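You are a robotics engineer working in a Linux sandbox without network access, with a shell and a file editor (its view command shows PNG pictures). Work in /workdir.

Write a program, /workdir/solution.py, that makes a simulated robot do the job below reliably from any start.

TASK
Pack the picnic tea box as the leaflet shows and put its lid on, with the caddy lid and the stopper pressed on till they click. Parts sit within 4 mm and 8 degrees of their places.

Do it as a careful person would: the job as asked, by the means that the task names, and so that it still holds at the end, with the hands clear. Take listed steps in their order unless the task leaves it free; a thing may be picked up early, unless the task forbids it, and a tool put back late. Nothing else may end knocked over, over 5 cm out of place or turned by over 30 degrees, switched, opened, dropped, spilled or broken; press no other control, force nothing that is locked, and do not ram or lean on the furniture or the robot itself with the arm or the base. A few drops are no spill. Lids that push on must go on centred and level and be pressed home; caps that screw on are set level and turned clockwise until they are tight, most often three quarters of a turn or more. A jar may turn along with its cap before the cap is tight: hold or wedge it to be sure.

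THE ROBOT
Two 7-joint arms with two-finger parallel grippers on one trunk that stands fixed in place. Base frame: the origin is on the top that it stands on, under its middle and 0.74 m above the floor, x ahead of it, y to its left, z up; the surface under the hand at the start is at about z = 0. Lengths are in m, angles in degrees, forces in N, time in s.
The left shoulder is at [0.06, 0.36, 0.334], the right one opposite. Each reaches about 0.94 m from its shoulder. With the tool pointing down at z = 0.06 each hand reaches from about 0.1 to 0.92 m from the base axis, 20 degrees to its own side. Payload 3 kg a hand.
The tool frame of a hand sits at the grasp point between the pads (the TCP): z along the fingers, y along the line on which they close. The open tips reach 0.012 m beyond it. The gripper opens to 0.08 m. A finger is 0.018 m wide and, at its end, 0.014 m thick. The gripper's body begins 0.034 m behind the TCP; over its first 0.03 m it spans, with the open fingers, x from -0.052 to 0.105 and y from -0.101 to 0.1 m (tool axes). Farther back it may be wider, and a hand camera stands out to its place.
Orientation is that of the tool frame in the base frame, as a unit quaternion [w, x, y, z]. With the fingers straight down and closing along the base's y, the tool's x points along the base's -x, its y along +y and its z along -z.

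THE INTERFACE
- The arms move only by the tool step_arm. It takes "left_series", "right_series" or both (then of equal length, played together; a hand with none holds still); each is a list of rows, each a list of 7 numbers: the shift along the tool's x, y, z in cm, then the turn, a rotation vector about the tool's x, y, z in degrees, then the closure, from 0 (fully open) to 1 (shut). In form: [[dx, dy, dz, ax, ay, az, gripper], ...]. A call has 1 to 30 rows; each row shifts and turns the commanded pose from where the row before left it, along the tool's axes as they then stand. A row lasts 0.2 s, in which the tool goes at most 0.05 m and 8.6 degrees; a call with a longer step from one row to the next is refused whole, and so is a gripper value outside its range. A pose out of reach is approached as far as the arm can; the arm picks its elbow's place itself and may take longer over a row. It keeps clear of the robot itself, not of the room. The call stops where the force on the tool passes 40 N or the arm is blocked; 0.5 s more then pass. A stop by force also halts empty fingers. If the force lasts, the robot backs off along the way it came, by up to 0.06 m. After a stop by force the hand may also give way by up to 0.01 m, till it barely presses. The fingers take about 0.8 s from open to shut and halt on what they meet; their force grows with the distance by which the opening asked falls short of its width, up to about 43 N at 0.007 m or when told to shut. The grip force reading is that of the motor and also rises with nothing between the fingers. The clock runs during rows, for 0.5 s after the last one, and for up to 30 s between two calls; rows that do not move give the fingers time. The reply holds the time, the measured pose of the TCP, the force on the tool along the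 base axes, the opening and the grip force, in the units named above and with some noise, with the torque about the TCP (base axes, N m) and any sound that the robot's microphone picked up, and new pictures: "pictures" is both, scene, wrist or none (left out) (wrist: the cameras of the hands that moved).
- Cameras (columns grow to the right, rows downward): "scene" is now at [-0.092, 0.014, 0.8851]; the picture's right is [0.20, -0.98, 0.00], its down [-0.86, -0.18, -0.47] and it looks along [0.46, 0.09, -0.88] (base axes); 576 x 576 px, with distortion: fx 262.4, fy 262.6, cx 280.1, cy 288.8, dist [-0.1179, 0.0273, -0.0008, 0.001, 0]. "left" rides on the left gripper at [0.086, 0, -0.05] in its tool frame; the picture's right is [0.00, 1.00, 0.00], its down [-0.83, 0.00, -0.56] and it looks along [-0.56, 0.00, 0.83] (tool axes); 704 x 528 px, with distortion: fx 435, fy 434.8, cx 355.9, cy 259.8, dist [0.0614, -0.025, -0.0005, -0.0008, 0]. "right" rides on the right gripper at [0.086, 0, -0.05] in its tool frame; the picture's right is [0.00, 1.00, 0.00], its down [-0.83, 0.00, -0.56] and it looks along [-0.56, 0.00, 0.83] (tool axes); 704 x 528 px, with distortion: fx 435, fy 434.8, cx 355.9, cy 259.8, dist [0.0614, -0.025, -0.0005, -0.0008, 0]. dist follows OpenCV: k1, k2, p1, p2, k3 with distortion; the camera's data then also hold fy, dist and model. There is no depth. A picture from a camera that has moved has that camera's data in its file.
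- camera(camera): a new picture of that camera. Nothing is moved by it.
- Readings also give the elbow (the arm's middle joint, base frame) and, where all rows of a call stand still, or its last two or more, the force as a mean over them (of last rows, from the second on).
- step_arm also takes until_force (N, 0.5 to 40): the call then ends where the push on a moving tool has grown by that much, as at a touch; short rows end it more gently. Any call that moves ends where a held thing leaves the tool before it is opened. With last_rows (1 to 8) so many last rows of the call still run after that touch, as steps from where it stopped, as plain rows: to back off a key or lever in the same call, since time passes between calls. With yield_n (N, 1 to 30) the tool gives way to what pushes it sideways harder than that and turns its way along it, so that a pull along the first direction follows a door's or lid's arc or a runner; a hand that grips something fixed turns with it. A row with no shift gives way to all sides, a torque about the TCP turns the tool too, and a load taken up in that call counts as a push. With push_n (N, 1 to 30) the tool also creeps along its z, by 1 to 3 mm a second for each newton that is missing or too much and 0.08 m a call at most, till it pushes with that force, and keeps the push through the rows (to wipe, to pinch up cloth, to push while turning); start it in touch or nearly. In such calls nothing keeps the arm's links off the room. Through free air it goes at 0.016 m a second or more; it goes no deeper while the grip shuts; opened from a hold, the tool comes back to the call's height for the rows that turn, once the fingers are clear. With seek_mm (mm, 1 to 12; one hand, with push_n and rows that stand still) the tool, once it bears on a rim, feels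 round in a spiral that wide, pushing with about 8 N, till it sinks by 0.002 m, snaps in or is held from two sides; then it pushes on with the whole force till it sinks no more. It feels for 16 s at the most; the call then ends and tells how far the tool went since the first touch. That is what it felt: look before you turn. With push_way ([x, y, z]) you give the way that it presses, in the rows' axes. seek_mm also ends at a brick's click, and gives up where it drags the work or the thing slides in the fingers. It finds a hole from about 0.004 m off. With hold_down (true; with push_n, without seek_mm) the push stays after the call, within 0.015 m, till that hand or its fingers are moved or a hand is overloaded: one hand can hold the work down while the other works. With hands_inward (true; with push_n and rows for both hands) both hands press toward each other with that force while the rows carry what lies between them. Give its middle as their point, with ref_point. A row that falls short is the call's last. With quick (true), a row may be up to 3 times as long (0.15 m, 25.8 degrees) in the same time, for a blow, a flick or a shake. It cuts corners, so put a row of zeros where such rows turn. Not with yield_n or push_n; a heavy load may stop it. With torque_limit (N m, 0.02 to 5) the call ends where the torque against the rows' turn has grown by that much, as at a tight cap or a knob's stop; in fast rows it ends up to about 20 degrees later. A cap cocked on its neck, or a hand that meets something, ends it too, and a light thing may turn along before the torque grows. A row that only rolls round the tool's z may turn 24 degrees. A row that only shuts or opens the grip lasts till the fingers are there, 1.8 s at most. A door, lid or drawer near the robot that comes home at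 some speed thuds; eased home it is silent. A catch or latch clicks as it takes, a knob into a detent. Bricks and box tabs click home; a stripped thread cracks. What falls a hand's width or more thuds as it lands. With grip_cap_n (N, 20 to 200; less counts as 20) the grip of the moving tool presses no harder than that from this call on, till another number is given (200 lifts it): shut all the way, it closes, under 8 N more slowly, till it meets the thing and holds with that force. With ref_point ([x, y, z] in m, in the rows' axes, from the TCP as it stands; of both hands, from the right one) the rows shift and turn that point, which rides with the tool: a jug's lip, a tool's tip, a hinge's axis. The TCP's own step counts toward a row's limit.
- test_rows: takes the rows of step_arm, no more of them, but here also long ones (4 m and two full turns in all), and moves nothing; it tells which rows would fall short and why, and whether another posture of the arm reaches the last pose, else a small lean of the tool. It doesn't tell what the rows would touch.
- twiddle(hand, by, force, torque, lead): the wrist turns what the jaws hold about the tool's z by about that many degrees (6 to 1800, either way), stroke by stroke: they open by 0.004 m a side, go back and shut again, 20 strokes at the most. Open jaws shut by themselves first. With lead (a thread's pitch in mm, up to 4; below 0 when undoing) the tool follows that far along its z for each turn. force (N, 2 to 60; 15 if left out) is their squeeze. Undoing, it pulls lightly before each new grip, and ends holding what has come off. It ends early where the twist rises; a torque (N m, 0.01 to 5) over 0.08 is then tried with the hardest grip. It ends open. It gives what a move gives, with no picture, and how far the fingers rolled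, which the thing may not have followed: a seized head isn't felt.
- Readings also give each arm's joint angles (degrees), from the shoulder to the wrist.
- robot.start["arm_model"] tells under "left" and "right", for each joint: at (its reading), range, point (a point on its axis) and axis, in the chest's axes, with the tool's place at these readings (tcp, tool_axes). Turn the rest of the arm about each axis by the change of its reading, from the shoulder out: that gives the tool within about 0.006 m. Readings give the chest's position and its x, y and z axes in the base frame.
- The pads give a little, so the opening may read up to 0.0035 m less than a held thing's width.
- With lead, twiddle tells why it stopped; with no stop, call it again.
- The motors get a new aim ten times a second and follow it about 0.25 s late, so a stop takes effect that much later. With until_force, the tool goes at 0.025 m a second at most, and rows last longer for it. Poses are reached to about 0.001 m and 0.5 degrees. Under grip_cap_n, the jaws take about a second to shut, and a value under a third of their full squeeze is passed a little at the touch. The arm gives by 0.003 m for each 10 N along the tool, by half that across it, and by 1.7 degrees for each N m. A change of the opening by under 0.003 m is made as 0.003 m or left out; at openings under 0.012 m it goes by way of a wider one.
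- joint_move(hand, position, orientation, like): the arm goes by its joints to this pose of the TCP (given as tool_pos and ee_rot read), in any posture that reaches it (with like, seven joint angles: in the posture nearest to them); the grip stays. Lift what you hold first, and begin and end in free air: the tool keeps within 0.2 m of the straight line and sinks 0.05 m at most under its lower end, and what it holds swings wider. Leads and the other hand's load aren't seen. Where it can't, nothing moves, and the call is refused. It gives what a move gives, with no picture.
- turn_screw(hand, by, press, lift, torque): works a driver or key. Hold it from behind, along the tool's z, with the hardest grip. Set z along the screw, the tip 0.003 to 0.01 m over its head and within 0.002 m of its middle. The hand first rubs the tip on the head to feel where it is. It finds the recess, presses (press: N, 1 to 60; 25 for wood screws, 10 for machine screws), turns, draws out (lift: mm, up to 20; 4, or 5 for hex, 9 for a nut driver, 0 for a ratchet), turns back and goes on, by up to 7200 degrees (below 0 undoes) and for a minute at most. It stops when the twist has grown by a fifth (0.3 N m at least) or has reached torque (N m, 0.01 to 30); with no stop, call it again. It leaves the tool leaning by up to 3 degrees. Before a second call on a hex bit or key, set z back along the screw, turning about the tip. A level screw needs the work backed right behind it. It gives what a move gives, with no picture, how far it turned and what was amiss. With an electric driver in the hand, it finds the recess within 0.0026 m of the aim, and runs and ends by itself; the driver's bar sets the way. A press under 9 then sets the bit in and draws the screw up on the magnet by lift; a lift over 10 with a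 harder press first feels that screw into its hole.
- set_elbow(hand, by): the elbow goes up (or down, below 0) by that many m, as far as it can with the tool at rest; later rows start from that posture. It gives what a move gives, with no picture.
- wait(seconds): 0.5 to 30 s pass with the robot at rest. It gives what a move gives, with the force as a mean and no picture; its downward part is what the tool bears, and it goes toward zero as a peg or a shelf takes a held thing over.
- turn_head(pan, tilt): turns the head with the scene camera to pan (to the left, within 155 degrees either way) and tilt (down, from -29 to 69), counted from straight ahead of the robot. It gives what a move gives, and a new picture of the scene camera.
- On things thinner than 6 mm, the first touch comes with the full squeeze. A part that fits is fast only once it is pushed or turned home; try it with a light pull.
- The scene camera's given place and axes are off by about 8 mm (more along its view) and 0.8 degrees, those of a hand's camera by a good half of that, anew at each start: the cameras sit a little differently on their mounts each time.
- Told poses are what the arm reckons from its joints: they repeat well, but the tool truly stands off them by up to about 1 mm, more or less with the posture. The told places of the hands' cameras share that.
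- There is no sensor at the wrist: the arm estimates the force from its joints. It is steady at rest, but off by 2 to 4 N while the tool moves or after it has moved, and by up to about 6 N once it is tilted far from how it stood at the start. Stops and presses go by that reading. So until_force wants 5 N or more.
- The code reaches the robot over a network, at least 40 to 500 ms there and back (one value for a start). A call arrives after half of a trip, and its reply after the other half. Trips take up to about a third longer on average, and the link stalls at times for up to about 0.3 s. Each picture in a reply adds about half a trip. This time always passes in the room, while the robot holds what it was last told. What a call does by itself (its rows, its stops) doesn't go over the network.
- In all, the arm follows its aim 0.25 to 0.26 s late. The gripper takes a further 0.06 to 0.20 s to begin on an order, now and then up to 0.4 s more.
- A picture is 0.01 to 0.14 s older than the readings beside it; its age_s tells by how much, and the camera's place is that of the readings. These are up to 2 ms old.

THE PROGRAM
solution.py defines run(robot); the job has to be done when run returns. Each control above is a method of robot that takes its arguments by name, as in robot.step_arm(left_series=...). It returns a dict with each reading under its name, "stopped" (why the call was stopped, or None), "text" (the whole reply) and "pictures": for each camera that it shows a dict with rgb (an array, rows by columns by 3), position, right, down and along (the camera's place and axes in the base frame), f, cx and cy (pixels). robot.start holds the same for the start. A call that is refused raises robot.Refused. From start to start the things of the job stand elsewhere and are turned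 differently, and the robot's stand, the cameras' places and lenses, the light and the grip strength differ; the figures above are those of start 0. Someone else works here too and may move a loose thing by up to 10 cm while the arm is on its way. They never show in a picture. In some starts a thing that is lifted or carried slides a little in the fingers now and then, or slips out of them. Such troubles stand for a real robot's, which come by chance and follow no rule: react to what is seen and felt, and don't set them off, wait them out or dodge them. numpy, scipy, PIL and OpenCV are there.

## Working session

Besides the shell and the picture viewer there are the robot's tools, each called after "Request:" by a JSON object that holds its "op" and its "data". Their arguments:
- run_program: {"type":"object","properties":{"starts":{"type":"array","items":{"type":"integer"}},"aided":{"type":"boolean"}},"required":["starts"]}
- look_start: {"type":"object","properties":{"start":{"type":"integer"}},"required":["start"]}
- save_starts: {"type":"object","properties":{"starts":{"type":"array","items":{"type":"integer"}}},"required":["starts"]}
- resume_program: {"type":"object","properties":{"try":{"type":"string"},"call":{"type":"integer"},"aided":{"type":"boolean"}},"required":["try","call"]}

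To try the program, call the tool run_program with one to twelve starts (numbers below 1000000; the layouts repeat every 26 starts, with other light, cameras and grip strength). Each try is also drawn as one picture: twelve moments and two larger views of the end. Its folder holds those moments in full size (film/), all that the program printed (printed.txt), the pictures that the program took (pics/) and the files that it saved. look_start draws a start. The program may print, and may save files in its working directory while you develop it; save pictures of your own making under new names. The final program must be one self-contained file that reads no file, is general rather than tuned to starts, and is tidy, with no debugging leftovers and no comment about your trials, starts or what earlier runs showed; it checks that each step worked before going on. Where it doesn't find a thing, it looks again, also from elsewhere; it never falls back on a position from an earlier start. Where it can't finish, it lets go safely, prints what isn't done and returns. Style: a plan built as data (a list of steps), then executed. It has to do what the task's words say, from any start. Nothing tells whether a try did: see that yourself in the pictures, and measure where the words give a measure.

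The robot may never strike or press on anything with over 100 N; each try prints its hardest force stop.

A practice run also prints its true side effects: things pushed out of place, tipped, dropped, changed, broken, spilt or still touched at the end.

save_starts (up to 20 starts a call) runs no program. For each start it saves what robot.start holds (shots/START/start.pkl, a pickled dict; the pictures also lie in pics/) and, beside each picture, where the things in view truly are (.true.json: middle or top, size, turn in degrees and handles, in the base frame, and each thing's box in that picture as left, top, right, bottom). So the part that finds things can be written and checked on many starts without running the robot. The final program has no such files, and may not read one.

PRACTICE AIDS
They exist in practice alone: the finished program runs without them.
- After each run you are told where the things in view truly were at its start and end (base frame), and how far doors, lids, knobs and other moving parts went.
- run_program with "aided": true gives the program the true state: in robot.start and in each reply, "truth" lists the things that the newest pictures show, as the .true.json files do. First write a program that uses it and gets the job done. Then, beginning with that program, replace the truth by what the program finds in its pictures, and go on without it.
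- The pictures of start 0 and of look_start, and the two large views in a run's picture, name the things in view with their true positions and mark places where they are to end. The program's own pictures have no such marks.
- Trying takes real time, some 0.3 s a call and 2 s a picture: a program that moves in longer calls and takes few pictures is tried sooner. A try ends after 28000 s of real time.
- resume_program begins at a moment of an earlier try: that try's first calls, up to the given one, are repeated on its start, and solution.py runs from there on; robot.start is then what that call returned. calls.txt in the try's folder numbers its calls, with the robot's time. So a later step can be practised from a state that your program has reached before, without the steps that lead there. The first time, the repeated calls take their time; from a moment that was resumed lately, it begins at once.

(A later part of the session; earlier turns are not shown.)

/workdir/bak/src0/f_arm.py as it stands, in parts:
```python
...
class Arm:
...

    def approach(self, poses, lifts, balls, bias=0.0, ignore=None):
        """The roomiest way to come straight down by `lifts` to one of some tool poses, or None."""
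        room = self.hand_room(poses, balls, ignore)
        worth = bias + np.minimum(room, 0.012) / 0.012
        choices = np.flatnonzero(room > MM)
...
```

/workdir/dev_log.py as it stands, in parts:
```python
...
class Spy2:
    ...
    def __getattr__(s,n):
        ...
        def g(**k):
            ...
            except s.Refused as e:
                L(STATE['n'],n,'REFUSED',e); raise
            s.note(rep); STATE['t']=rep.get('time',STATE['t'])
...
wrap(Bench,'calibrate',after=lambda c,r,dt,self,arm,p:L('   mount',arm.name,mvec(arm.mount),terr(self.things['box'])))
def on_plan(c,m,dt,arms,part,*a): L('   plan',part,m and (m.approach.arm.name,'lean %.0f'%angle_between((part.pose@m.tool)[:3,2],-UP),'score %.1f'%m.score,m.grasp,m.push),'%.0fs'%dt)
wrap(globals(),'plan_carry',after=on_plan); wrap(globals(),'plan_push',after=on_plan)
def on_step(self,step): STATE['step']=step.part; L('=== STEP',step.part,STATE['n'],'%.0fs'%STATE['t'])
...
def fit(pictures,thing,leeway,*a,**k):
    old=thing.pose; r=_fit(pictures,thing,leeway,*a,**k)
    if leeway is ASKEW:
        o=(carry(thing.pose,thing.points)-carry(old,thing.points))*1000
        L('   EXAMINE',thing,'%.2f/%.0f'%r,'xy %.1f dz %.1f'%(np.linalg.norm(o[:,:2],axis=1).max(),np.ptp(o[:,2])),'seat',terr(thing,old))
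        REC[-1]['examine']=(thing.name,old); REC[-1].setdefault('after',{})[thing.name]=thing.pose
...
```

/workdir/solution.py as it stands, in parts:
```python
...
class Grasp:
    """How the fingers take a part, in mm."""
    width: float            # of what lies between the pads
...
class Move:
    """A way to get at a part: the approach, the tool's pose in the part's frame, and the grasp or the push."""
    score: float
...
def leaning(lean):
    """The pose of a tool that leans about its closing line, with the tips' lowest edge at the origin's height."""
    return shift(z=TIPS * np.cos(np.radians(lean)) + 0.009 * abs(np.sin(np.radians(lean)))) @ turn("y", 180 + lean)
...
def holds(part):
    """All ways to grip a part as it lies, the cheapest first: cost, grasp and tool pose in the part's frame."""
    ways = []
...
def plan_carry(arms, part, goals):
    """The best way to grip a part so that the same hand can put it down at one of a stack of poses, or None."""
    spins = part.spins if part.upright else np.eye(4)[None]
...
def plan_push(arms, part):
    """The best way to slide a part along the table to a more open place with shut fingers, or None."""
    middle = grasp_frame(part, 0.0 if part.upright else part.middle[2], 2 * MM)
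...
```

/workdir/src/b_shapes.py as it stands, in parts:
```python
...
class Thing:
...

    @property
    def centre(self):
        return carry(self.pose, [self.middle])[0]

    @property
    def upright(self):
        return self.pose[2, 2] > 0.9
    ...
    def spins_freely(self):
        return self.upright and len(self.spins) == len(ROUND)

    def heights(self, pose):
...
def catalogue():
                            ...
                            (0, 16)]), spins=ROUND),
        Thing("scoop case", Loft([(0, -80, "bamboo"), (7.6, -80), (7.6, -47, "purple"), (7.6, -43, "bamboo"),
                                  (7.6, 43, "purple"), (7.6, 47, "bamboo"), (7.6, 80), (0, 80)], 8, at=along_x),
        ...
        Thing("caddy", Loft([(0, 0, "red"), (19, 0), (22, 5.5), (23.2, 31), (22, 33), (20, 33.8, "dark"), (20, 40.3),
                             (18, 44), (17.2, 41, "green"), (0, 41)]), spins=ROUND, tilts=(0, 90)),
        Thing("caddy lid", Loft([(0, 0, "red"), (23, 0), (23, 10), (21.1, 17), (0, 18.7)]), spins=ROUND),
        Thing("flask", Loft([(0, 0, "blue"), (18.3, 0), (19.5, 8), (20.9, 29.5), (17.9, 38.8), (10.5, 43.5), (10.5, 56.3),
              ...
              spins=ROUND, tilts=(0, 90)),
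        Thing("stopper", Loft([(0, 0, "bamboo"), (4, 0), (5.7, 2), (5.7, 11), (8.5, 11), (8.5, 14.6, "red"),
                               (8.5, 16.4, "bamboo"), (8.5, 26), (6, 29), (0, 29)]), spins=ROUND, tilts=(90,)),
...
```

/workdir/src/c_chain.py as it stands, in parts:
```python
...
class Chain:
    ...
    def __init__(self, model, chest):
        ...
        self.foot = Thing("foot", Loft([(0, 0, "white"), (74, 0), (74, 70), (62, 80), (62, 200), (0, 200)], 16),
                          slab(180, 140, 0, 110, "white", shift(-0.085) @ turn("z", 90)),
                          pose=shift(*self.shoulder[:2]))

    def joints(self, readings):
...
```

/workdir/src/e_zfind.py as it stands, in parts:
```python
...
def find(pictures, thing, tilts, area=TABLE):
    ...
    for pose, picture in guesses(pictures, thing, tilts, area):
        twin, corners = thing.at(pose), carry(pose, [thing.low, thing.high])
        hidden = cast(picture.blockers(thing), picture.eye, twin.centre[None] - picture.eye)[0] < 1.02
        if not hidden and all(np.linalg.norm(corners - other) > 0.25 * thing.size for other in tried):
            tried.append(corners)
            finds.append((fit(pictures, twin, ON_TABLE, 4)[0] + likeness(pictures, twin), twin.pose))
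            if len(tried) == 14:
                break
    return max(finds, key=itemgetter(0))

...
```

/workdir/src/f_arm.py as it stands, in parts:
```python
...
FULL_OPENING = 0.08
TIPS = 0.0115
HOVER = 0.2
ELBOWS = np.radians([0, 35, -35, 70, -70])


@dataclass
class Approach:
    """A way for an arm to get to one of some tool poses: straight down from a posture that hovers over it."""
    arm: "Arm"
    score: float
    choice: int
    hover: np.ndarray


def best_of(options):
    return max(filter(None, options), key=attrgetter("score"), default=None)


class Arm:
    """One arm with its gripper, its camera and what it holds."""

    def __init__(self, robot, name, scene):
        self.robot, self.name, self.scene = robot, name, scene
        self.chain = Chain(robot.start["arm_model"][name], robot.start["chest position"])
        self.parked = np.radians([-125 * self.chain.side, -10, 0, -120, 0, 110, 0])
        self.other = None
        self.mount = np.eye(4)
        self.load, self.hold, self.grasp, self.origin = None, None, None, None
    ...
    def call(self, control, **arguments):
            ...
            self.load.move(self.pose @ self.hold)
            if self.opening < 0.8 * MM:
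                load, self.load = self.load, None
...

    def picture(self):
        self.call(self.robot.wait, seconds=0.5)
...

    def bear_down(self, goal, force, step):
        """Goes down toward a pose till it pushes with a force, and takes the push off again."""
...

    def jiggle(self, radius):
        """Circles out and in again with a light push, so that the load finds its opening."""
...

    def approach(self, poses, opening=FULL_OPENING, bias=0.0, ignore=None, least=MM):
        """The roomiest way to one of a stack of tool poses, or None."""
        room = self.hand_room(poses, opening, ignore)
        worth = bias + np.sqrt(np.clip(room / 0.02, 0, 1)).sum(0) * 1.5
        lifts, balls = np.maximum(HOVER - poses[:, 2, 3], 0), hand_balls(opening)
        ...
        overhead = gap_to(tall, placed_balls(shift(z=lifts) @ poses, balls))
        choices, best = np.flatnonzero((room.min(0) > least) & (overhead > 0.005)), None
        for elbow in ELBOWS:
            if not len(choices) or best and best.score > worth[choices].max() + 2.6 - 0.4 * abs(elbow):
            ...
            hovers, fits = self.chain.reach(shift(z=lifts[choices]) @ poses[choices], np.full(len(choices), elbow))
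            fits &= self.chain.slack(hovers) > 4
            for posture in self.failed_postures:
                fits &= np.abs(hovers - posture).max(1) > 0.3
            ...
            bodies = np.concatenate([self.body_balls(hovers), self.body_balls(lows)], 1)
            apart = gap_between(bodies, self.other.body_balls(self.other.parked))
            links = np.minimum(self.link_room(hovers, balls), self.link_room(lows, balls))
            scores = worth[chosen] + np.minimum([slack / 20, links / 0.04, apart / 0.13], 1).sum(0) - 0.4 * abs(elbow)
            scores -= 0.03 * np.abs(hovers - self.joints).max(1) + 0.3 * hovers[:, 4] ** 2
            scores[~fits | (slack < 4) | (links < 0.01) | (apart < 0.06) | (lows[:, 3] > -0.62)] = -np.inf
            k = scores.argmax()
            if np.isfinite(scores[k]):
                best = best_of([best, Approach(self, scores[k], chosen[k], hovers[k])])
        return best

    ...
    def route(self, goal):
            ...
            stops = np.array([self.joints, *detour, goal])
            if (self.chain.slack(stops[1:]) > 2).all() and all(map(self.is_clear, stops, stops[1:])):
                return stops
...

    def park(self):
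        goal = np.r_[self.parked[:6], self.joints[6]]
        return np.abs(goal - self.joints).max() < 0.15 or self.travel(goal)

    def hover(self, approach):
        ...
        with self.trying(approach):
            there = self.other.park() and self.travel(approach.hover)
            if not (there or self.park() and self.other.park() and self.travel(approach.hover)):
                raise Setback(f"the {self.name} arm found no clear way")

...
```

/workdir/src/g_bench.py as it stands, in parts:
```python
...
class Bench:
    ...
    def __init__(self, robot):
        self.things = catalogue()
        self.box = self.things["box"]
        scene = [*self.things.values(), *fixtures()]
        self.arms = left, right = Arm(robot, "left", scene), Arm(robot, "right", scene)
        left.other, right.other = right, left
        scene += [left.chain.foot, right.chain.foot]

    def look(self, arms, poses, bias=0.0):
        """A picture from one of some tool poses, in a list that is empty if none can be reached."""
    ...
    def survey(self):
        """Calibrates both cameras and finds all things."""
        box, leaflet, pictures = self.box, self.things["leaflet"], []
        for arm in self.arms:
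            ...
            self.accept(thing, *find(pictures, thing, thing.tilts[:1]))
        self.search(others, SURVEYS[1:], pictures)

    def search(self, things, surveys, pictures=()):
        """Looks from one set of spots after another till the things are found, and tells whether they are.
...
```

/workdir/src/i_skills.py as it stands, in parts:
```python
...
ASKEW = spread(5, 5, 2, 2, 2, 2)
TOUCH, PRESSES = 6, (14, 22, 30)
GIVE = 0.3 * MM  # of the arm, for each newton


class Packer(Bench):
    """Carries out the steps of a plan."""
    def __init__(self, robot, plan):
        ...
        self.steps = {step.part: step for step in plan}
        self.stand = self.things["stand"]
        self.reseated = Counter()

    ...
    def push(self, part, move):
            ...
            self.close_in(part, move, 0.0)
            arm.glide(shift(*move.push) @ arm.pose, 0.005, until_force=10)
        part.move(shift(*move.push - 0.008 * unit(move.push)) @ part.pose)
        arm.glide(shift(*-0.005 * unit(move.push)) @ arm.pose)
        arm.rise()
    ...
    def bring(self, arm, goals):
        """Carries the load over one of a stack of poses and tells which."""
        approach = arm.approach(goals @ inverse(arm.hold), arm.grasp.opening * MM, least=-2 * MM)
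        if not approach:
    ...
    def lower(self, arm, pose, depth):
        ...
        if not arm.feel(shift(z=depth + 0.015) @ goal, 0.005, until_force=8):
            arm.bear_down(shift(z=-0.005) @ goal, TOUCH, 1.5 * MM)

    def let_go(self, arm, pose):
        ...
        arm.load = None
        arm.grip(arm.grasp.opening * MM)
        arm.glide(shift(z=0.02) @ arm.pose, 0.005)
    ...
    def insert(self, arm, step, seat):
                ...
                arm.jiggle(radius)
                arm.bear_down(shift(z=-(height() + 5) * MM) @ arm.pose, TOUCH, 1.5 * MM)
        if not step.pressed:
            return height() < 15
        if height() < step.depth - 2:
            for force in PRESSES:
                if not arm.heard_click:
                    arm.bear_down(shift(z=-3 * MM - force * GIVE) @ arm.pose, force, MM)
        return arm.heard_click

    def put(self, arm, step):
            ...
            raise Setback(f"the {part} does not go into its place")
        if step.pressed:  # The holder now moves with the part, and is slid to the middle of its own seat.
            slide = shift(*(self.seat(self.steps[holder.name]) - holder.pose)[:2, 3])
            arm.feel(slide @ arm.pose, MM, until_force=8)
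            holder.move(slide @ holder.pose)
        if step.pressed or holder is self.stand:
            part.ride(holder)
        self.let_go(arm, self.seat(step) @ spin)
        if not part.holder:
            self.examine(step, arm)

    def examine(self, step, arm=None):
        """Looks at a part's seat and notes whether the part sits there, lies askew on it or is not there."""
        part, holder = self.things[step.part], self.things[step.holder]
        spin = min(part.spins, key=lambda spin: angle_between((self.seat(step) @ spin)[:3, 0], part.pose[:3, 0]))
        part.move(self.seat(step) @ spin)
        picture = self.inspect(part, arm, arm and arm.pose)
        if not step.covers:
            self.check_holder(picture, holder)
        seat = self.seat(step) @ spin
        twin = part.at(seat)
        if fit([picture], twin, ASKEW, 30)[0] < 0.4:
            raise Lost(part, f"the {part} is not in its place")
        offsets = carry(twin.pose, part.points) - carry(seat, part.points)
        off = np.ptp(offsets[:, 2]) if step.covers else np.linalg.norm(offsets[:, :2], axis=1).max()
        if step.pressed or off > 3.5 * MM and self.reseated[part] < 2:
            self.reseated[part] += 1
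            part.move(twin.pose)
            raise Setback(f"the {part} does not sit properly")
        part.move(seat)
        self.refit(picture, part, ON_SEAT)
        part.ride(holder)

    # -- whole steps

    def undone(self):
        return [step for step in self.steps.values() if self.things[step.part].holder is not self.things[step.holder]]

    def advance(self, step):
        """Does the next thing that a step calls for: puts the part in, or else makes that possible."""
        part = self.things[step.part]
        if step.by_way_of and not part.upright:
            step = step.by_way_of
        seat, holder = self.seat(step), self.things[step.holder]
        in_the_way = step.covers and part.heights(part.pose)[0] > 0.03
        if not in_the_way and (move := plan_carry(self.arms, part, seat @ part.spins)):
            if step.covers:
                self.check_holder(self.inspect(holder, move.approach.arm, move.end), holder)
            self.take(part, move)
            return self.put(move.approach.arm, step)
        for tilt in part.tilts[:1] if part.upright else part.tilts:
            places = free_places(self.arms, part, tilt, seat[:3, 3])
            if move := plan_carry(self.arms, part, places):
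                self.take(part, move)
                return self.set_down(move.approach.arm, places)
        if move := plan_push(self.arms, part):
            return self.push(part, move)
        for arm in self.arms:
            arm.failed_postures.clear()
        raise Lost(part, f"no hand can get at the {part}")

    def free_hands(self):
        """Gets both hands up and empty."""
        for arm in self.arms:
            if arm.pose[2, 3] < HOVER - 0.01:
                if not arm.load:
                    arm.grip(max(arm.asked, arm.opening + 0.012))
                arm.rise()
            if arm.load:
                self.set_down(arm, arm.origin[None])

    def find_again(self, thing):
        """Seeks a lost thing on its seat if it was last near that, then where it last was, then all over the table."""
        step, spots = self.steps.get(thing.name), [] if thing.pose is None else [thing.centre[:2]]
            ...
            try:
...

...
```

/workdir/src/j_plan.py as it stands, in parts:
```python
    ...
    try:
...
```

```bash
cd /workdir; mkdir -p bak/v13 && cp src/* bak/v13/ && python - <<'E'
from ed import *
# ---- shapes
sub('src/b_shapes.py',
("""        return self.upright and len(self.spins) == len(ROUND)
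""","""        return abs(self.pose[2, 2]) > 0.9 and len(self.spins) == len(ROUND)
"""),
("""(18, 44), (17.2, 41, "green"), (0, 41)]), spins=ROUND, tilts=(0, 90)),""","""(18, 44), (17.2, 41, "green"), (0, 41)]), spins=ROUND, tilts=(0, 90, 180)),"""),
("""              spins=ROUND, tilts=(0, 90)),
        Thing("stopper\"""","""              spins=ROUND, tilts=(0, 90, 180)),
        Thing("stopper\""""))
sub('src/c_chain.py',
("""                          slab(180, 140, 0, 110, "white", shift(-0.085) @ turn("z", 90)),
""","""                          slab(180, 140, 0, 110, "white", shift(-0.085) @ turn("z", 90)),
                          slab(200, 170, 0, 20, "white", shift(-0.07) @ turn("z", 90)),
"""))
# ---- finder
sub('src/e_zfind.py',
("""        twin, corners = thing.at(pose), carry(pose, [thing.low, thing.high])
        hidden = cast(picture.blockers(thing), picture.eye, twin.centre[None] - picture.eye)[0] < 1.02
        if not hidden and all(np.linalg.norm(corners - other) > 0.25 * thing.size for other in tried):
            tried.append(corners)
            finds.append((fit(pictures, twin, ON_TABLE, 4)[0] + likeness(pictures, twin), twin.pose))
""","""        twin, corners = thing.at(pose), carry(pose, [thing.low, thing.high])
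        ray = twin.centre - picture.eye
        hidden = cast(picture.blockers(thing), picture.eye, ray[None])[0] < 1.02
        if not hidden and all(np.linalg.norm(corners - other) > 0.25 * thing.size for other in tried):
            tried.append(corners)
            slide = 2 * round(22 * thing.size / np.linalg.norm(ray))
            finds.append((fit(pictures, twin, ON_TABLE, slide)[0] + likeness(pictures, twin), twin.pose))
"""))
# ---- arm
sub('src/f_arm.py',
('''@dataclass
class Approach:
    """A way for an arm to get to one of some tool poses: straight down from a posture that hovers over it."""
    arm: "Arm"
    score: float
    choice: int
    hover: np.ndarray
''','''@dataclass
class Margins:
    """The least gaps that a plan may leave."""
    hand: float         # to the things
    links: float        # to the things and to each other
    other_arm: float
    joints: float       # to the ends of their ranges, in degrees


ROOMY, TIGHT = Margins(1 * MM, 0.01, 0.085, 4), Margins(-2 * MM, 0.003, 0.06, 1.5)


@dataclass
class Approach:
    """A way for an arm to get to one of some tool poses: straight down from a posture that hovers over it."""
    arm: "Arm"
    score: float
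    choice: int
    hover: np.ndarray
    parking: int        # of the other arm
'''),
("""        self.parked = np.radians([-125 * self.chain.side, -10, 0, -120, 0, 110, 0])
        self.other = None
""","""        self.parkings = np.radians([[-swing * self.chain.side, -10, 0, -120, 0, 110, 0] for swing in (125, 158)])
        self.other = None
        self.margins = ROOMY
"""),
("""            if self.opening < 0.8 * MM:""","""            if self.opening < 0.8 * MM or "left the tool" in (reply["stopped"] or ""):"""),
("""bias=0.0, ignore=None, least=MM):
        \"\"\"The roomiest way to one of a stack of tool poses, or None.\"\"\"
        room = self.hand_room(poses, opening, ignore)
""","""bias=0.0, ignore=None):
        \"\"\"The roomiest way to one of a stack of tool poses, or None.\"\"\"
        least, room = self.margins, self.hand_room(poses, opening, ignore)
"""),
("""        choices, best = np.flatnonzero((room.min(0) > least) & (overhead > 0.005)), None
""","""        roomy = room.min(0) > least.hand - 3 * MM * bool(self.load)
        choices, best = np.flatnonzero(roomy & (overhead > 0.005)), None
"""),
("""            fits &= self.chain.slack(hovers) > 4
""","""            fits &= self.chain.slack(hovers) > least.joints
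"""),
("""            apart = gap_between(bodies, self.other.body_balls(self.other.parked))
""","""            aparts = np.minimum([gap_between(bodies, parked) for parked in self.other.body_balls(self.other.parkings)], 0.13)
            apart = aparts.max(0)
"""),
("""            scores[~fits | (slack < 4) | (links < 0.01) | (apart < 0.06) | (lows[:, 3] > -0.62)] = -np.inf
            k = scores.argmax()
            if np.isfinite(scores[k]):
                best = best_of([best, Approach(self, scores[k], chosen[k], hovers[k])])
""","""            fits &= (slack > least.joints) & (links > least.links) & (apart > least.other_arm) & (lows[:, 3] < -0.62)
            k = np.where(fits, scores, -np.inf).argmax()
            if fits[k] and np.isfinite(scores[k]):
                best = best_of([best, Approach(self, scores[k], chosen[k], hovers[k], aparts[:, k].argmax())])
"""),
("""(self.chain.slack(stops[1:]) > 2).all()""","""(self.chain.slack(stops[1:]) > 1).all()"""),
("""    def park(self):
        goal = np.r_[self.parked[:6], self.joints[6]]
""","""    def park(self, parking=0):
        goal = np.r_[self.parkings[parking, :6], self.joints[6]]
"""),
("""            there = self.other.park() and self.travel(approach.hover)
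            if not (there or self.park() and self.other.park() and self.travel(approach.hover)):
""","""            there = self.other.park(approach.parking) and self.travel(approach.hover)
            if not (there or self.park() and self.other.park(approach.parking) and self.travel(approach.hover)):
"""))
E
cat > src/h_grasp.py <<'E'


# ---------------------------------------------------------------- choosing grasps

@dataclass
class Grasp:
    """How the fingers take a part, in mm."""
    width: float            # of what lies between the pads
    opening: float          # on the way in and out
    tips: float             # their height over the part's underside, or over its axis if it is not upright
    along: float = 0.0      # the place along the part ...
    aside: float = 0.0      # ... and across it
    cant: float = 0.0       # of the fingers, to lie along a wall that flares
    yaw: float = 0.0        # of the closing line, from straight across the part
    upright: bool = True    # whether it is meant for the part the right way up
    cost: float = 0.0       # how much less it is liked than the plainest grasp


GRASPS = {
    "bowl": [Grasp(5, 20, 44.5, aside=46.8, cant=2)],
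    "caddy": [Grasp(45.5, 56, 29), Grasp(45.5, 60, -11, along=22, upright=False)],
    "caddy lid": [Grasp(46, 57, 3)],
    "tube": [Grasp(4.5, 17, 44, aside=17.7), Grasp(40, 56, -11, along=32, upright=False)],
    "whisk": [Grasp(17, 29, 60), Grasp(17, 32, -8, along=60, upright=False)],
    "flask": [Grasp(21, 32, 44.5), Grasp(41, 56, -12, along=26, upright=False)],
    "stopper": [Grasp(17, 29, 13), Grasp(17, 29, -7, along=24, upright=False),
                *(Grasp(17, 46, -7, along=14.5, yaw=yaw, upright=False, cost=3) for yaw in range(20, 180, 20))],
    "tray": [Grasp(7, 23, 21, aside=66.5)],
    "scoop case": [Grasp(15, 29, 2, along, cost=abs(along) / 30) for along in (0, -35, 35)],
    "lid": [Grasp(13, 34, 17, along, cost=abs(along) / 15) for along in (0, -28, 28)]}
LEANS = (0, *(side * lean for lean in (10, 20, 24, 30, 38, 45, 52, 60) for side in (-1, 1)))


@dataclass
class Move:
    """A way to get at a part: the approach, the tool's pose in the part's frame, and the grasp or the push."""
    score: float
    approach: Approach
    tool: np.ndarray
    grasp: Grasp = None
    end: np.ndarray = None
    push: np.ndarray = None


def leaning(lean):
    """The pose of a tool that leans about its closing line, with the tips' lowest edge at the origin's height."""
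    return shift(z=TIPS * np.cos(np.radians(lean)) + TIP_EDGE * abs(np.sin(np.radians(lean)))) @ turn("y", 180 + lean)


def level_frame(part, along):
    """A frame with x along a part and z up, at a place on its underside, or on its axis if it is not upright."""
    if part.upright:
        return part.pose @ shift(along)
    return shift(*carry(part.pose, [along * UP])[0]) @ turn("z", heading(part.pose[:3, 2]))


def holds(part):
    """All ways to grip a part as it lies, the cheapest first: cost, grasp and tool pose in the part's frame."""
    ways = []
    for grasp in GRASPS[part.name]:
        if grasp.upright == part.upright:
            under = level_frame(part, grasp.along * MM) @ shift(0, grasp.aside * MM, grasp.tips * MM) @ turn("x", -grasp.cant)
            for lean, flip in product(LEANS, BOTH_WAYS if grasp.aside or grasp.along else (0,)):
                tool = under @ turn("z", grasp.yaw + flip) @ leaning(lean)
                if part.gap(placed_balls(tool, PALM_BALLS)) > 2 * MM:
                    ways.append((grasp.cost + abs(lean) / 15, grasp, inverse(part.pose) @ tool))
    return sorted(ways, key=itemgetter(0))


class Planner(Bench):
    """Works out how to get at the parts."""

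    def obstacles(self, ignore=None):
        return self.arms[0].obstacles(ignore)

    def plan_carry(self, part, goals):
        """The best way to grip a part so that the same hand can put it down at one of a stack of poses, or None."""
        spins = part.spins if part.upright or part.spins_freely else np.eye(4)[None]
        moves, dearest = [], np.inf
        for (cost, grasp, tool), arm in product(holds(part), self.arms):
            if cost < dearest and abs((goals[0] @ tool)[2, 1]) < 0.2:
                taking = arm.approach(part.pose @ spins @ tool, grasp.opening * MM, ignore=part)
                putting = taking and arm.approach(goals @ tool, grasp.opening * MM, ignore=part)
                if putting:
                    moves.append(Move(taking.score + putting.score - cost, taking, spins[taking.choice] @ tool, grasp,
                                      goals[putting.choice] @ tool))
                    dearest = min(dearest, cost + 1.5)
        return best_of(moves)

    def openness(self, places, ignore=None):
        """How freely a hand can work at each of some places: the gap to what is in the way or to the table's end."""
        balls = np.array([[(x, y, 0.055, 0.1)] for x, y in places])
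        from_arms = [np.linalg.norm(places - arm.chain.shoulder[:2], axis=1) - 0.28 for arm in self.arms]
        from_ends = 0.5 - np.abs(places[:, 1] - self.leaflet.centre[1])
        return np.min([gap_to(self.obstacles(ignore), balls), *from_arms, 3 * from_ends], axis=0)

    def free_places(self, part, rest, near):
        """Poses like a resting pose of a part, at the most open places of the table near a point."""
        places = grid((0.26, -0.62), (0.56, 0.5), 0.03, 0.0).reshape(-1, 3)[:, :2]
        clear = gap_to(self.obstacles(), np.array([[(x, y, 0.02, part.size / 2)] for x, y in places])) > 0.01
        scores = np.minimum(self.openness(places), 0.03) - 0.05 * np.linalg.norm(places - near[:2], axis=1) + clear
        rest = shift(*-carry(rest, [part.middle])[0, :2]) @ rest
        return np.array([shift(*places[k]) @ turn("z", yaw) @ rest
                         for k in np.argsort(-scores)[:3] for yaw in range(0, 360, 30)])

    def plan_push(self, part):
        """The best way to slide a part along the table to a more open place with shut fingers, or None."""
        middle = level_frame(part, 0.0 if part.upright else part.middle[2])
        middle[2, 3] = 2 * MM
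        moves = []
        for bearing, distance in product(range(0, 360, 30 if part.spins_freely else 90), (0.03, 0.06, 0.1, 0.15, 0.2)):
            frame = middle @ turn("z", bearing)
            way = np.linspace(0, distance, 9)[:, None] * frame[:3, 0]
            gain = np.diff(self.openness(part.centre[:2] + way[[0, -1], :2], part))[0]
            swept = placed_balls(shift(*way[1:].T), part.balls(part.pose))
            if gain < 0.01 or gap_to(self.obstacles(part), swept).min() < 0.003:
                continue
            behind = carry(inverse(frame) @ part.pose, part.points)[:, 0].min() - 0.02
            leans = np.repeat(LEANS, 4)
            poses = frame @ shift(behind) @ turn("z", 90 * np.arange(len(leans))) @ np.array([*map(leaning, leans)])
            for arm in self.arms:
                room = np.min([arm.hand_room(shift(*stop) @ poses, 0.0, part) for stop in way], axis=(0, 1))
                start = arm.approach(poses, 0.0, np.where(room > arm.margins.hand + 2 * MM, -np.abs(leans) / 40, -np.inf))
                if start and arm.approach(shift(*way[-1]) @ poses[[start.choice]], 0.0, ignore=part):
                    tool = inverse(part.pose) @ poses[start.choice]
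                    moves.append(Move(start.score + 50 * gain - 5 * distance, start, tool, push=way[-1]))
        return best_of(moves)
E
python - <<'E'
from ed import *
sub('src/f_arm.py',("TIPS = 0.0115\n","TIPS, TIP_EDGE = 0.0115, 0.009  # of the fingers, along the tool's z and x\n"))
sub('src/g_bench.py',
("""        self.box = self.things["box"]
""","""        self.box, self.leaflet, self.stand = (self.things[name] for name in ("box", "leaflet", "stand"))
"""),
("""        box, leaflet, pictures = self.box, self.things["leaflet"], []""","""        box, leaflet, pictures = self.box, self.leaflet, []"""))
E
cat > t_tmp.py <<'E'
from rv import *
import glob
rows={}
for run in sorted(glob.glob('/workdir/runs/013_start*')):
    for e in recs(run):
        if 'examine' in e:
            things,p=restore(e); n,seat=e['examine']; part=things[n]
            a,b=part.at(seat),part.at(seat); s1=fit([p],a,spread(1.5,1.5,0,0,0,1),4)[0]; s2=fit([p],b,ASKEW,30)[0]
            o1,o2=[(carry(t.pose,part.points)-carry(seat,part.points))*1000 for t in (a,b)]
            rows.setdefault(n,[]).append('%.2f%+.2f xy%.1f/%.1f z%.1f'%(s1,s2-s1,np.linalg.norm(o1[:,:2],axis=1).max(),np.linalg.norm(o2[:,:2],axis=1).max(),o2[np.abs(o2[:,2]).argmax(),2]))
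for n,r in rows.items(): print(n,' | '.join(r))
E
OMP_NUM_THREADS=1 python t_tmp.py
```

```text
bowl 0.94-0.00 xy0.9/1.0 z0.4 | 0.81+0.01 xy1.1/1.2 z-0.3 | 0.80+0.02 xy1.4/1.8 z0.9 | 0.82-0.03 xy2.1/2.2 z1.5 | 0.91-0.00 xy1.4/1.5 z1.5 | 0.85+0.00 xy1.4/1.4 z-0.5 | 0.77+0.00 xy2.2/2.6 z0.9 | 0.78-0.02 xy0.2/0.5 z1.5 | 0.79-0.00 xy1.3/1.3 z0.7 | 0.88-0.00 xy0.8/1.1 z-0.3 | 0.91-0.00 xy1.0/0.9 z0.6
caddy 0.78+0.08 xy0.6/2.1 z-4.5 | 0.90+0.04 xy1.6/0.9 z-4.7 | 0.87+0.06 xy1.1/2.7 z-4.0 | 0.88+0.00 xy0.7/1.6 z-4.1 | 0.84+0.05 xy1.0/1.4 z-2.9 | 0.75+0.08 xy1.1/1.7 z-4.9 | 0.87+0.02 xy1.0/2.0 z-4.4 | 0.83+0.05 xy0.6/2.6 z-4.6 | 0.87-0.01 xy1.4/0.9 z-6.0 | 0.89+0.02 xy0.7/3.1 z-5.4 | 0.91+0.04 xy0.2/2.6 z-4.3
tube 0.80+0.01 xy1.0/1.4 z-1.8 | 0.90+0.01 xy1.3/1.1 z-1.2 | 0.82+0.02 xy0.5/0.9 z-1.1 | 0.80+0.03 xy1.1/1.4 z-1.4 | 0.77+0.04 xy0.7/0.9 z-1.9 | 0.89-0.00 xy1.2/1.3 z-0.9 | 0.84-0.01 xy0.2/1.5 z-1.5 | 0.77+0.07 xy0.5/2.6 z-2.5 | 0.79+0.03 xy1.6/2.1 z-1.5 | 0.94+0.02 xy0.6/3.2 z-2.9 | 0.82+0.00 xy1.4/1.7 z-0.9
whisk 0.71-0.01 xy1.1/2.8 z1.6 | 0.71-0.01 xy0.3/0.5 z0.3 | 0.65+0.00 xy0.2/2.7 z1.5 | 0.70-0.01 xy0.8/1.0 z1.7 | 0.67-0.00 xy1.1/1.4 z1.2 | 0.69+0.01 xy0.9/1.1 z0.5 | 0.61+0.12 xy1.4/7.7 z-3.9 | 0.54+0.01 xy1.3/3.4 z1.7 | 0.66-0.01 xy0.4/1.6 z1.8 | 0.55+0.08 xy1.1/6.7 z-2.8 | 0.65+0.03 xy1.5/1.7 z-1.4 | 0.69-0.06 xy0.6/1.9 z1.6 | 0.63+0.06 xy0.8/5.5 z-2.3 | 0.61-0.03 xy1.4/1.0 z1.4
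flask 0.95-0.01 xy0.6/2.4 z2.9 | 0.91-0.00 xy0.7/2.8 z2.5 | 0.82+0.01 xy2.1/2.0 z0.6 | 0.91-0.00 xy0.5/0.9 z1.8 | 0.84+0.02 xy0.8/0.7 z2.4 | 0.90-0.00 xy0.9/1.9 z2.2 | 0.91-0.01 xy0.4/1.1 z1.5 | 0.93+0.01 xy0.6/1.6 z2.8 | 0.89+0.01 xy1.4/1.2 z1.6 | 0.90+0.01 xy1.4/2.8 z1.2 | 0.84+0.02 xy0.4/1.4 z2.2
tray 0.83-0.00 xy1.2/1.2 z-0.5 | 0.79+0.00 xy1.0/1.1 z-0.6 | 0.82-0.00 xy1.4/1.3 z0.5 | 0.83+0.00 xy0.8/0.9 z1.1 | 0.85+0.00 xy0.6/0.7 z-0.3 | 0.80+0.00 xy1.0/1.1 z0.3 | 0.79+0.00 xy1.1/1.1 z0.5 | 0.81+0.00 xy0.9/1.0 z-0.6
scoop case 0.61+0.02 xy0.7/1.7 z5.1 | 0.65+0.01 xy1.5/1.1 z1.6 | 0.68-0.01 xy0.3/0.4 z0.4 | 0.65+0.04 xy1.2/1.5 z-1.2 | 0.69-0.02 xy1.1/1.1 z0.3 | 0.64-0.00 xy0.9/0.9 z-1.2 | 0.68+0.00 xy1.3/1.4 z0.8 | 0.70-0.00 xy1.4/1.2 z0.8
lid 0.95+0.01 xy3.1/3.8 z-2.0 | 0.86-0.00 xy1.6/1.9 z-1.4 | 0.97-0.01 xy1.5/1.2 z-1.8 | 0.94-0.02 xy1.8/2.1 z-1.1 | 0.97+0.00 xy1.0/1.0 z-1.6 | 0.88+0.00 xy7.8/8.8 z-1.2 | 0.92+0.03 xy1.6/2.6 z-1.7 | 0.94-0.04 xy1.2/1.3 z-2.0
```

```bash
cd /workdir; python - <<'E'
from ed import *
p='src/i_skills.py'
sub(p,
("""TOUCH, PRESSES = 6, (14, 22, 30)
GIVE = 0.3 * MM  # of the arm, for each newton


class Packer(Bench):""","""TRIES = 14


class Packer(Planner):"""),
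("""        self.stand = self.things["stand"]
""",""),
("""            arm.glide(shift(*move.push) @ arm.pose, 0.005, until_force=10)
        part.move(shift(*move.push - 0.008 * unit(move.push)) @ part.pose)
""","""            arm.glide(shift(*move.push + 0.008 * unit(move.push)) @ arm.pose, 0.005, until_force=10)
        part.move(shift(*move.push) @ part.pose)
"""),
("""arm.grasp.opening * MM, least=-2 * MM)""","""arm.grasp.opening * MM)"""),
("""            arm.bear_down(shift(z=-0.005) @ goal, TOUCH, 1.5 * MM)""","""            arm.touch_down(depth + 0.02)"""),
("""                arm.bear_down(shift(z=-(height() + 5) * MM) @ arm.pose, TOUCH, 1.5 * MM)
        if not step.pressed:
            return height() < 15
        if height() < step.depth - 2:
            for force in PRESSES:
                if not arm.heard_click:
                    arm.bear_down(shift(z=-3 * MM - force * GIVE) @ arm.pose, force, MM)
        return arm.heard_click
""","""                arm.touch_down((height() + 5) * MM)
        return height() < (step.depth - 2 if step.pressed else 15)

    def press_home(self, arm, holder, seat):
        \"\"\"Presses the load down till it clicks: gently as it is held, then from above with the shut fingers.\"\"\"
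        part = arm.load
        top = carry(part.pose, [part.high * UP])[0]
        if arm.press(14):  # The holder now moves with the part, and is slid to the middle of its own seat.
            slide = shift(*(self.seat(self.steps[holder.name]) - holder.pose)[:2, 3])
            arm.feel(slide @ arm.pose, MM, until_force=8)
            holder.move(slide @ holder.pose)
            return self.let_go(arm, slide @ seat)
        self.let_go(arm, seat)
        arm.grip(0.0)
        arm.glide(shift(*top + 0.012 * UP - arm.fingertips) @ arm.pose, 0.01)
        arm.touch_down(0.025)
        clicked = arm.press(22) or arm.press(32)
        arm.rise()
        if not clicked:
            raise Setback(f"the {part} did not click")
"""),
("""        if step.pressed:  # The holder now moves with the part, and is slid to the middle of its own seat.
            slide = shift(*(self.seat(self.steps[holder.name]) - holder.pose)[:2, 3])
            arm.feel(slide @ arm.pose, MM, until_force=8)
            holder.move(slide @ holder.pose)
        if step.pressed or holder is self.stand:
            part.ride(holder)
        self.let_go(arm, self.seat(step) @ spin)
        if not part.holder:
            self.examine(step, arm)
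""","""        if step.pressed:
            self.press_home(arm, holder, self.seat(step) @ spin)
        else:
            self.let_go(arm, self.seat(step) @ spin)
            if holder is not self.stand:
                self.examine(step, arm)
        part.ride(holder)
"""))
between(p,"    def examine(","    # -- whole steps",'''    def examine(self, step, arm=None):
        """Makes sure by eye that a part sits on its seat, and notes how it lies if it is there but askew."""
        part, holder = self.things[step.part], self.things[step.holder]
        spin = min(part.spins, key=lambda spin: angle_between((self.seat(step) @ spin)[:3, 0], part.pose[:3, 0]))
        part.move(self.seat(step) @ spin)
        picture = self.inspect(part, arm, arm and arm.pose)
        if not step.covers:
            self.check_holder(picture, holder)
        seat = self.seat(step) @ spin
        level, askew = part.at(seat), part.at(seat)
        level_share, askew_share = fit([picture], level, ON_SEAT)[0], fit([picture], askew, ASKEW, 30)[0]
        if max(level_share, askew_share) < 0.4:
            raise Lost(part, f"the {part} is not in its place")
        aside = np.linalg.norm((level.pose - seat)[:3, 3]) > 3 * MM and not step.covers
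        if step.pressed or (aside or askew_share > level_share + 0.15) and self.reseated[part] < 2:
            self.reseated[part] += 1
            part.move(askew.pose if askew_share > level_share + 0.15 else level.pose)
            raise Setback(f"the {part} does not sit properly")
        part.move(level.pose)

    # -- finding what was lost

    def is_near_seat(self, step):
        part = self.things[step.part]
        return part.pose is not None and np.linalg.norm((self.seat(step) - part.pose)[:2, 3]) < 0.05

    def wipe(self, stand):
        """Wipes off what may lie on top of the stand. Tells whether the fingers passed: if not, something is in it."""
        starts, ends = (stand.pose @ stand.spins @ shift(x, 0, stand.high[2] + 3 * MM) @ leaning(0) for x in (-0.045, 0.045))
        approach = best_of(arm.approach(starts, 0.01, np.where(arm.hand_room(ends, 0.01).min(0) > 0, 0, -np.inf))
                           for arm in self.arms)
        if not approach:
            return True
        arm, start = approach.arm, starts[approach.choice]
        arm.hover(approach)
        arm.grip(0.01)
        with arm.trying(approach):
            arm.glide(start, 0.005, until_force=8)
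        stopped = arm.feel(ends[approach.choice], 2 * MM, until_force=8)
        if stopped:
            arm.glide(start)
        arm.rise()
        return not stopped

    def find_again(self, thing):
        """Seeks a lost thing on its seat if it was last near that, then where it last was, then all over the table."""
        step, spots = self.steps.get(thing.name), [] if thing.pose is None else [thing.centre[:2]]
        over_stand = step and step.by_way_of and self.is_near_seat(step.by_way_of)
        if step and self.is_near_seat(step):
            try:
                self.examine(step)
                return thing.ride(self.things[step.holder])
            except Lost:
                thing.move(thing.pose, known=False)
        if over_stand and not self.search([thing], [spots]) and not self.wipe(self.stand):
            thing.move(self.seat(step.by_way_of))
            thing.ride(self.stand)
        if not self.search([thing], [spots, *SURVEYS]):
            raise Setback(f"the {thing} is nowhere to be seen")

''')
between(p,"    def advance(","    def note(",'''    def advance(self, step):
        """Does the next thing that a step calls for: puts the part in, or else makes that possible."""
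        part = self.things[step.part]
        if step.by_way_of and not part.upright:
            step = step.by_way_of
        seat, holder = self.seat(step), self.things[step.holder]
        in_the_way = step.covers and part.heights(part.pose)[0] > 0.03
        if not in_the_way and (move := self.plan_carry(part, seat @ part.spins)):
            if step.covers:
                self.check_holder(self.inspect(holder, move.approach.arm, move.end), holder)
            self.take(part, move)
            return self.put(move.approach.arm, step)
        for tilt in part.tilts[:1] if part.upright else part.tilts[:2]:
            places = self.free_places(part, part.rests([tilt])[0], seat[:3, 3])
            if move := self.plan_carry(part, places):
                self.take(part, move)
                return self.set_down(move.approach.arm, places)
        if move := self.plan_push(part):
            return self.push(part, move)
        self.plan_afresh(TIGHT)
        raise Lost(part, f"no hand can get at the {part}")

    def plan_afresh(self, margins):
        for arm in self.arms:
            arm.margins, arm.failed_postures = margins, []

    def free_hands(self):
        """Gets both hands up and empty. A load goes back to where it stood, or to a free place if it lay."""
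        for arm in self.arms:
            if arm.pose[2, 3] < HOVER - 0.01:
                if not arm.load:
                    arm.grip(max(arm.asked, arm.opening + 0.012))
                arm.rise()
            if arm.load:
                lay = not arm.load.at(arm.origin).upright
                places = self.free_places(arm.load, arm.origin, arm.origin[:3, 3]) if lay else []
                self.set_down(arm, np.array([arm.origin, *places]))

    def work(self):
        """Works on the first step that is not done, again and again, till all are or one has had its tries."""
        tries = Counter()
        while (steps := self.undone()) and tries[steps[0].part] < TRIES:
            step = steps[0]
            if not tries[step.part]:
                self.plan_afresh(ROOMY)
            tries[step.part] += 1
            try:
                self.free_hands()
                if not self.surveyed:
                    self.survey()
                for name in ("box", (step.by_way_of or step).holder, step.part):
                    if not self.things[name].known:
                        self.find_again(self.things[name])
                if step in self.undone():
                    self.advance(step)
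            except Setback as setback:
                self.note(setback)

''')
sub(p,("""                    arm.bear_down(shift(z=-arm.pose[2, 3]) @ arm.pose, TOUCH, 0.004)""","""                    arm.touch_down(arm.pose[2, 3])"""))
between('src/f_arm.py',"    def bear_down(","    def jiggle(",'''    def touch_down(self, depth):
        """Goes down slowly, by `depth` at most, till it bears."""
        self.feel(shift(z=-depth) @ self.pose, 1.5 * MM, until_force=6)

    def press(self, force):
        """Presses on what it bears on and eases off again, unless that has clicked; tells whether it has."""
        if not self.heard_click:
            goal = shift(z=-3 * MM - force * GIVE) @ self.pose
            if not self.feel(goal, MM, until_force=force):
                self.feel(shift(z=self.pose[2, 3] - goal[2, 3]) @ self.pose, 0.005)
        return self.heard_click

''')
sub('src/f_arm.py',("HOVER = 0.2\n","GIVE = 0.3 * MM                 # of the arm, for each newton\nHOVER = 0.2\n"),
("""    def picture(self):""","""    @property
    def fingertips(self):
        \"\"\"The middle of what comes down first when the fingers are shut.\"\"\"
        return carry(self.pose, [(TIP_EDGE * np.clip(-20 * self.pose[2, 0], -1, 1), 0, TIPS)])[0]

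    def picture(self):"""))
sub('src/g_bench.py',
("""        scene += [left.chain.foot, right.chain.foot]
""","""        scene += [left.chain.foot, right.chain.foot]
        self.surveyed = False
"""),
("""        self.search(others, SURVEYS[1:], pictures)
""","""        self.search(others, SURVEYS[1:], pictures)
        self.surveyed = True
"""))
sub('src/j_plan.py',("""        packer.survey()
        packer.work()
    except Setback as setback:
        print(setback)
""","""        packer.work()
"""))
# dev helpers
sub('dev_log.py',
("def on_plan(c,m,dt,arms,part,*a): L('   plan',part,m and (m.approach.arm.name,'lean %.0f'%angle_between((part.pose@m.tool)[:3,2],-UP),'score %.1f'%m.score,m.grasp,m.push),'%.0fs'%dt)\nwrap(globals(),'plan_carry',after=on_plan); wrap(globals(),'plan_push',after=on_plan)",
 "def on_plan(c,m,dt,self,part,*a): L('   plan',part,m and ' '.join(map(str,(m.approach.arm.name,'lean %.0f'%angle_between((part.pose@m.tool)[:3,2],-UP),m.grasp and 'to %.0f'%angle_between(m.end[:3,2],-UP),'score %.1f'%m.score,m.grasp and (m.grasp.along,m.grasp.yaw),m.push if m.push is not None else ''))),'%.0fs'%dt)\nwrap(Planner,'plan_carry',after=on_plan); wrap(Planner,'plan_push',after=on_plan)\nwrap(Arm,'press',after=lambda c,r,dt,arm,force:L('   PRESS',force,r,arm.fingertips*1000))\nwrap(Packer,'wipe',after=lambda c,r,dt,*a:L('   WIPE',r))"),
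("        L('   EXAMINE',thing,'%.2f/%.0f'%r,","        L('   EXAMINE',thing,'level %.2f mv %.1f'%STATE['level'],'%.2f/%.0f'%r,"),
("    if leeway is ASKEW:","    if leeway is ON_SEAT: STATE['level']=(r[0],np.linalg.norm((thing.pose-old)[:3,3])*1000)\n    if leeway is ASKEW:"),
("L(STATE['n'],n,'REFUSED',e)","L(STATE['n'],n,'REFUSED',e,np.array(k.get('position',[]))*1000,np.array(k.get('like',[])))"))
sub('t_plan.py',
("""            m=plan_carry(p.arms,part,p.seat(step)@part.spins)""","""            m=p.plan_carry(part,p.seat(step)@part.spins)"""),
("""part.tilts[:1] if part.upright else part.tilts:
                goals=free_places(p.arms,part,tilt,p.seat(step)[:3,3]); m=plan_carry(p.arms,part,goals)""","""part.tilts[:1] if part.upright else part.tilts[:2]:
                goals=p.free_places(part,part.rests([tilt])[0],p.seat(step)[:3,3]); m=p.plan_carry(part,goals)"""),
("m=plan_push(p.arms,part)","m=p.plan_push(part)"),
("shift(*m.push*0.9)@part.pose; continue\n","shift(*m.push)@part.pose; continue\n            if p.arms[0].margins is ROOMY: p.plan_afresh(TIGHT); line+=' TIGHT'; continue\n"),
("        for k in range(5):","        p.plan_afresh(ROOMY)\n        for k in range(6):"))
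sub('t_why.py',("arm.other.parked","arm.other.parkings[0]"))
E
export OMP_NUM_THREADS=1; timeout 560 python t_plan.py $(seq 0 2 24) > tmp/o1 & timeout 560 python t_plan.py $(seq 1 2 25) > tmp/o2; wait; sort -n tmp/o1 tmp/o2
```

```text
 0  | r2 | l0 | r0 | r0 | r0 | MOVE0l30 r0 | MOVE90r45 r24 | r10 | l0 | PUSHr10[-3  1] r0 | l38 58
 1  | l2 | r0 | r0 | l0 | l0 | l0 | r24 | r10 | l0 | r0 | TIGHT l52 54
 2  | r2 | r0 | l0 | r0 | l0 | l0 | TIGHT MOVE90l10 r24 | l0 | l0 | r0 | l30 36
 3  | l2 | r0 | MOVE0r38 l0 | l10 | l0 | l0 | MOVE90r0 r24 | r10 | l0 | r30 | l45 43
 4  | l2 | r0 | l0 | l0 | l10 | MOVE0l20 r0 | MOVE90r10 r24 | l0 | l0 | l0 | l30 34
 5  | l2 | r10 | r10 | l0 | r20 | l10 | MOVE90r0 r24 | r0 | l0 | r0 | r0 22
 6  | l2 | l0 | l0 | r0 | l0 | r0 | r24 | l0 | l0 | r24 | l38 26
 7  | l2 | r10 | MOVE0r45 r10 | MOVE0r38 r0 | r0 | r0 | r24 | r0 | l0 | r0 | l0 45
 8  | r2 | MOVE0l20 r0 | r0 | r0 | r10 | r10 | r24 | r0 | l0 | PUSHr10[3 0] r0 | l30 37
 9  | l2 | l0 | l0 | l0 | r20 | r0 | r24 | r0 | l0 | r10 | r0 19
10  | l2 | r0 | MOVE0r45 l0 | l0 | l10 | l0 | r24 | r0 | l0 | r0 | r0 25
11  | l2 | l0 | r0 | l0 | r24 | r0 | r24 | r10 | r0 | MOVE0r52 l0 | r10 43
12  | l2 | l0 | l0 | r0 | l0 | l0 | r24 | l10 | l0 | PUSHr24[-3 -9] l0 | r0 24
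13  | MOVE0r38 r2 | r0 | r0 | l0 | l0 | MOVE0r38 r0 | MOVE90r0 r24 | r0 | l0 | r0 | r0 47
14  | l2 | r10 | TIGHT CADDY LID!!!![ 0.19 -0.29] | r0 | r0 | MOVE0r45 r0 | MOVE90r30 MOVE90r0 r24 | r0 | l0 | r0 | l0 65
15  | l2 | r0 | r0 | l0 | l0 | r0 | MOVE90r10 r24 | r0 | l0 | r0 | r10 22
16  | r2 | l10 | r0 | r0 | l24 | MOVE0l0 MOVE0r0 MOVE0r0 MOVE0r0 MOVE0r0 MOVE0r0 LOOP!!!! | l24 | r10 | r0 | r0 | l45 62
17  | l2 | MOVE0l38 l0 | l0 | r0 | l0 | r0 | r24 | l0 | l0 | r0 | r20 28
18  | r2 | r0 | r10 | l0 | l20 | r0 | MOVE90r0 r24 | l0 | l0 | r0 | r20 29
19  | MOVE0r30 r2 | r0 | l0 | l0 | r0 | MOVE0r38 l0 | r24 | r0 | l0 | r0 | r0 37
20  | MOVE0r38 r2 | r0 | MOVE0r52 r0 | l0 | l0 | l0 | r24 | r10 | l0 | l0 | r10 41
21  | MOVE0r30 r2 | r10 | r0 | MOVE0l30 r0 | l0 | MOVE0r20 MOVE0r0 l0 | r24 | r20 | l0 | r10 | r0 60
22  | r2 | r0 | MOVE0r52 r0 | r0 | r0 | r0 | MOVE90l0 r24 | r0 | l0 | l0 | l38 38
23  | l2 | r0 | r24 | l0 | r0 | MOVE0r60 r10 | r24 | r0 | l0 | r0 | r0 20
24  | r2 | l10 | l0 | r0 | l0 | MOVE0l20 l0 | r24 | r0 | l0 | r0 | l30 30
25  | l2 | l0 | r20 | r0 | r0 | l10 | r24 | r0 | l0 | l10 | l45 29
```

```bash
cd /workdir; export OMP_NUM_THREADS=1; python - <<'E'
from ed import *
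sub('t_why.py',("apart=gap_between(bodies,arm.other.body_balls(arm.other.parkings[0]))","apart=np.max([gap_between(bodies,b) for b in arm.other.body_balls(arm.other.parkings)],axis=0)"),
("name,i=a.split(':'); p,part,step=setup(int(i),name.replace('-',' ')); ","name,i,*put=a.split(':'); p,part,step=setup(int(i),name.replace('-',' ')); part.pose=p.seat(step) if put else part.pose; "))
E
python t_why.py flask:16:put > tmp/o1 & python t_why.py caddy-lid:14; wait; cat tmp/o1
```

```text
caddy-lid:14 [ 0.19 -0.29  0.01] -19.0 box [ 0.35 -0.19  0.05] -9.0 leaflet [ 0.59 -0.25  0.  ]
   l palm -8 fing 36 over 45 slack 94 links 37 apart 0 fit 99 elb 0 j [-74  48  -2 -96 -28 139 116] lean 19 0.0 0.0
   l palm -9 fing 34 over 45 slack 93 links 40 apart 4 fit 99 elb 0 j [-73  48  -2 -95 -33 136 120] lean 24 0.0 0.0
   l palm -12 fing 32 over 45 slack 91 links 35 apart 7 fit 99 elb 0 j [-71  49  -2 -93 -39 132 125] lean 29 0.0 0.0
   r palm -14 fing 30 over 45 slack -4 links 19 apart 361 fit 99 elb 35 j [ -21   16   34 -172  -12  147 -163] lean 38 0.0 0.0
   r palm -9 fing 15 over 13 slack -9 links 0 apart 424 fit 99 elb 0 j [ -11   24    4 -165   45  128   -6] lean 59 0.0 0.0
   r palm -21 fing 14 over 45 slack 4 links 0 apart 421 fit 99 elb 0 j [  13   20    2 -164   19  132   -1] lean 52 0.0 0.0
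flask:16:put [0.13 0.15 0.04] -155.0 box [0.19 0.15 0.05] -155.0 leaflet [0.59 0.05 0.  ]
   l palm 0 fing 2 over 45 slack 0 links 39 apart 262 fit 99 elb 70 j [-131  -67  103 -170   77  112  -76] lean 19 0.0 0.0
   l palm -2 fing 3 over 45 slack 2 links 40 apart 261 fit 99 elb 70 j [-134  -61  103 -168   69  116  -72] lean 23 0.0 0.0
   l palm 0 fing -1 over 45 slack 1 links 40 apart 240 fit 99 elb 70 j [-144  -89  101 -169   93   75  156] lean 19 0.0 0.0
   r palm 2 fing 2 over 45 slack 72 links 25 apart 22 fit 99 elb 0 j [  80   24    3 -133   23  157  -99] lean 9 0.0 0.0
   r palm 2 fing 2 over 45 slack 51 links 25 apart 11 fit 99 elb 0 j [  80   24    3 -133   23  157   81] lean 10 0.0 0.0
   r palm 4 fing 0 over 45 slack 24 links 11 apart 10 fit 99 elb 0 j [  83   24    0 -133    0  157  103] lean 0 0.0 0.0
```

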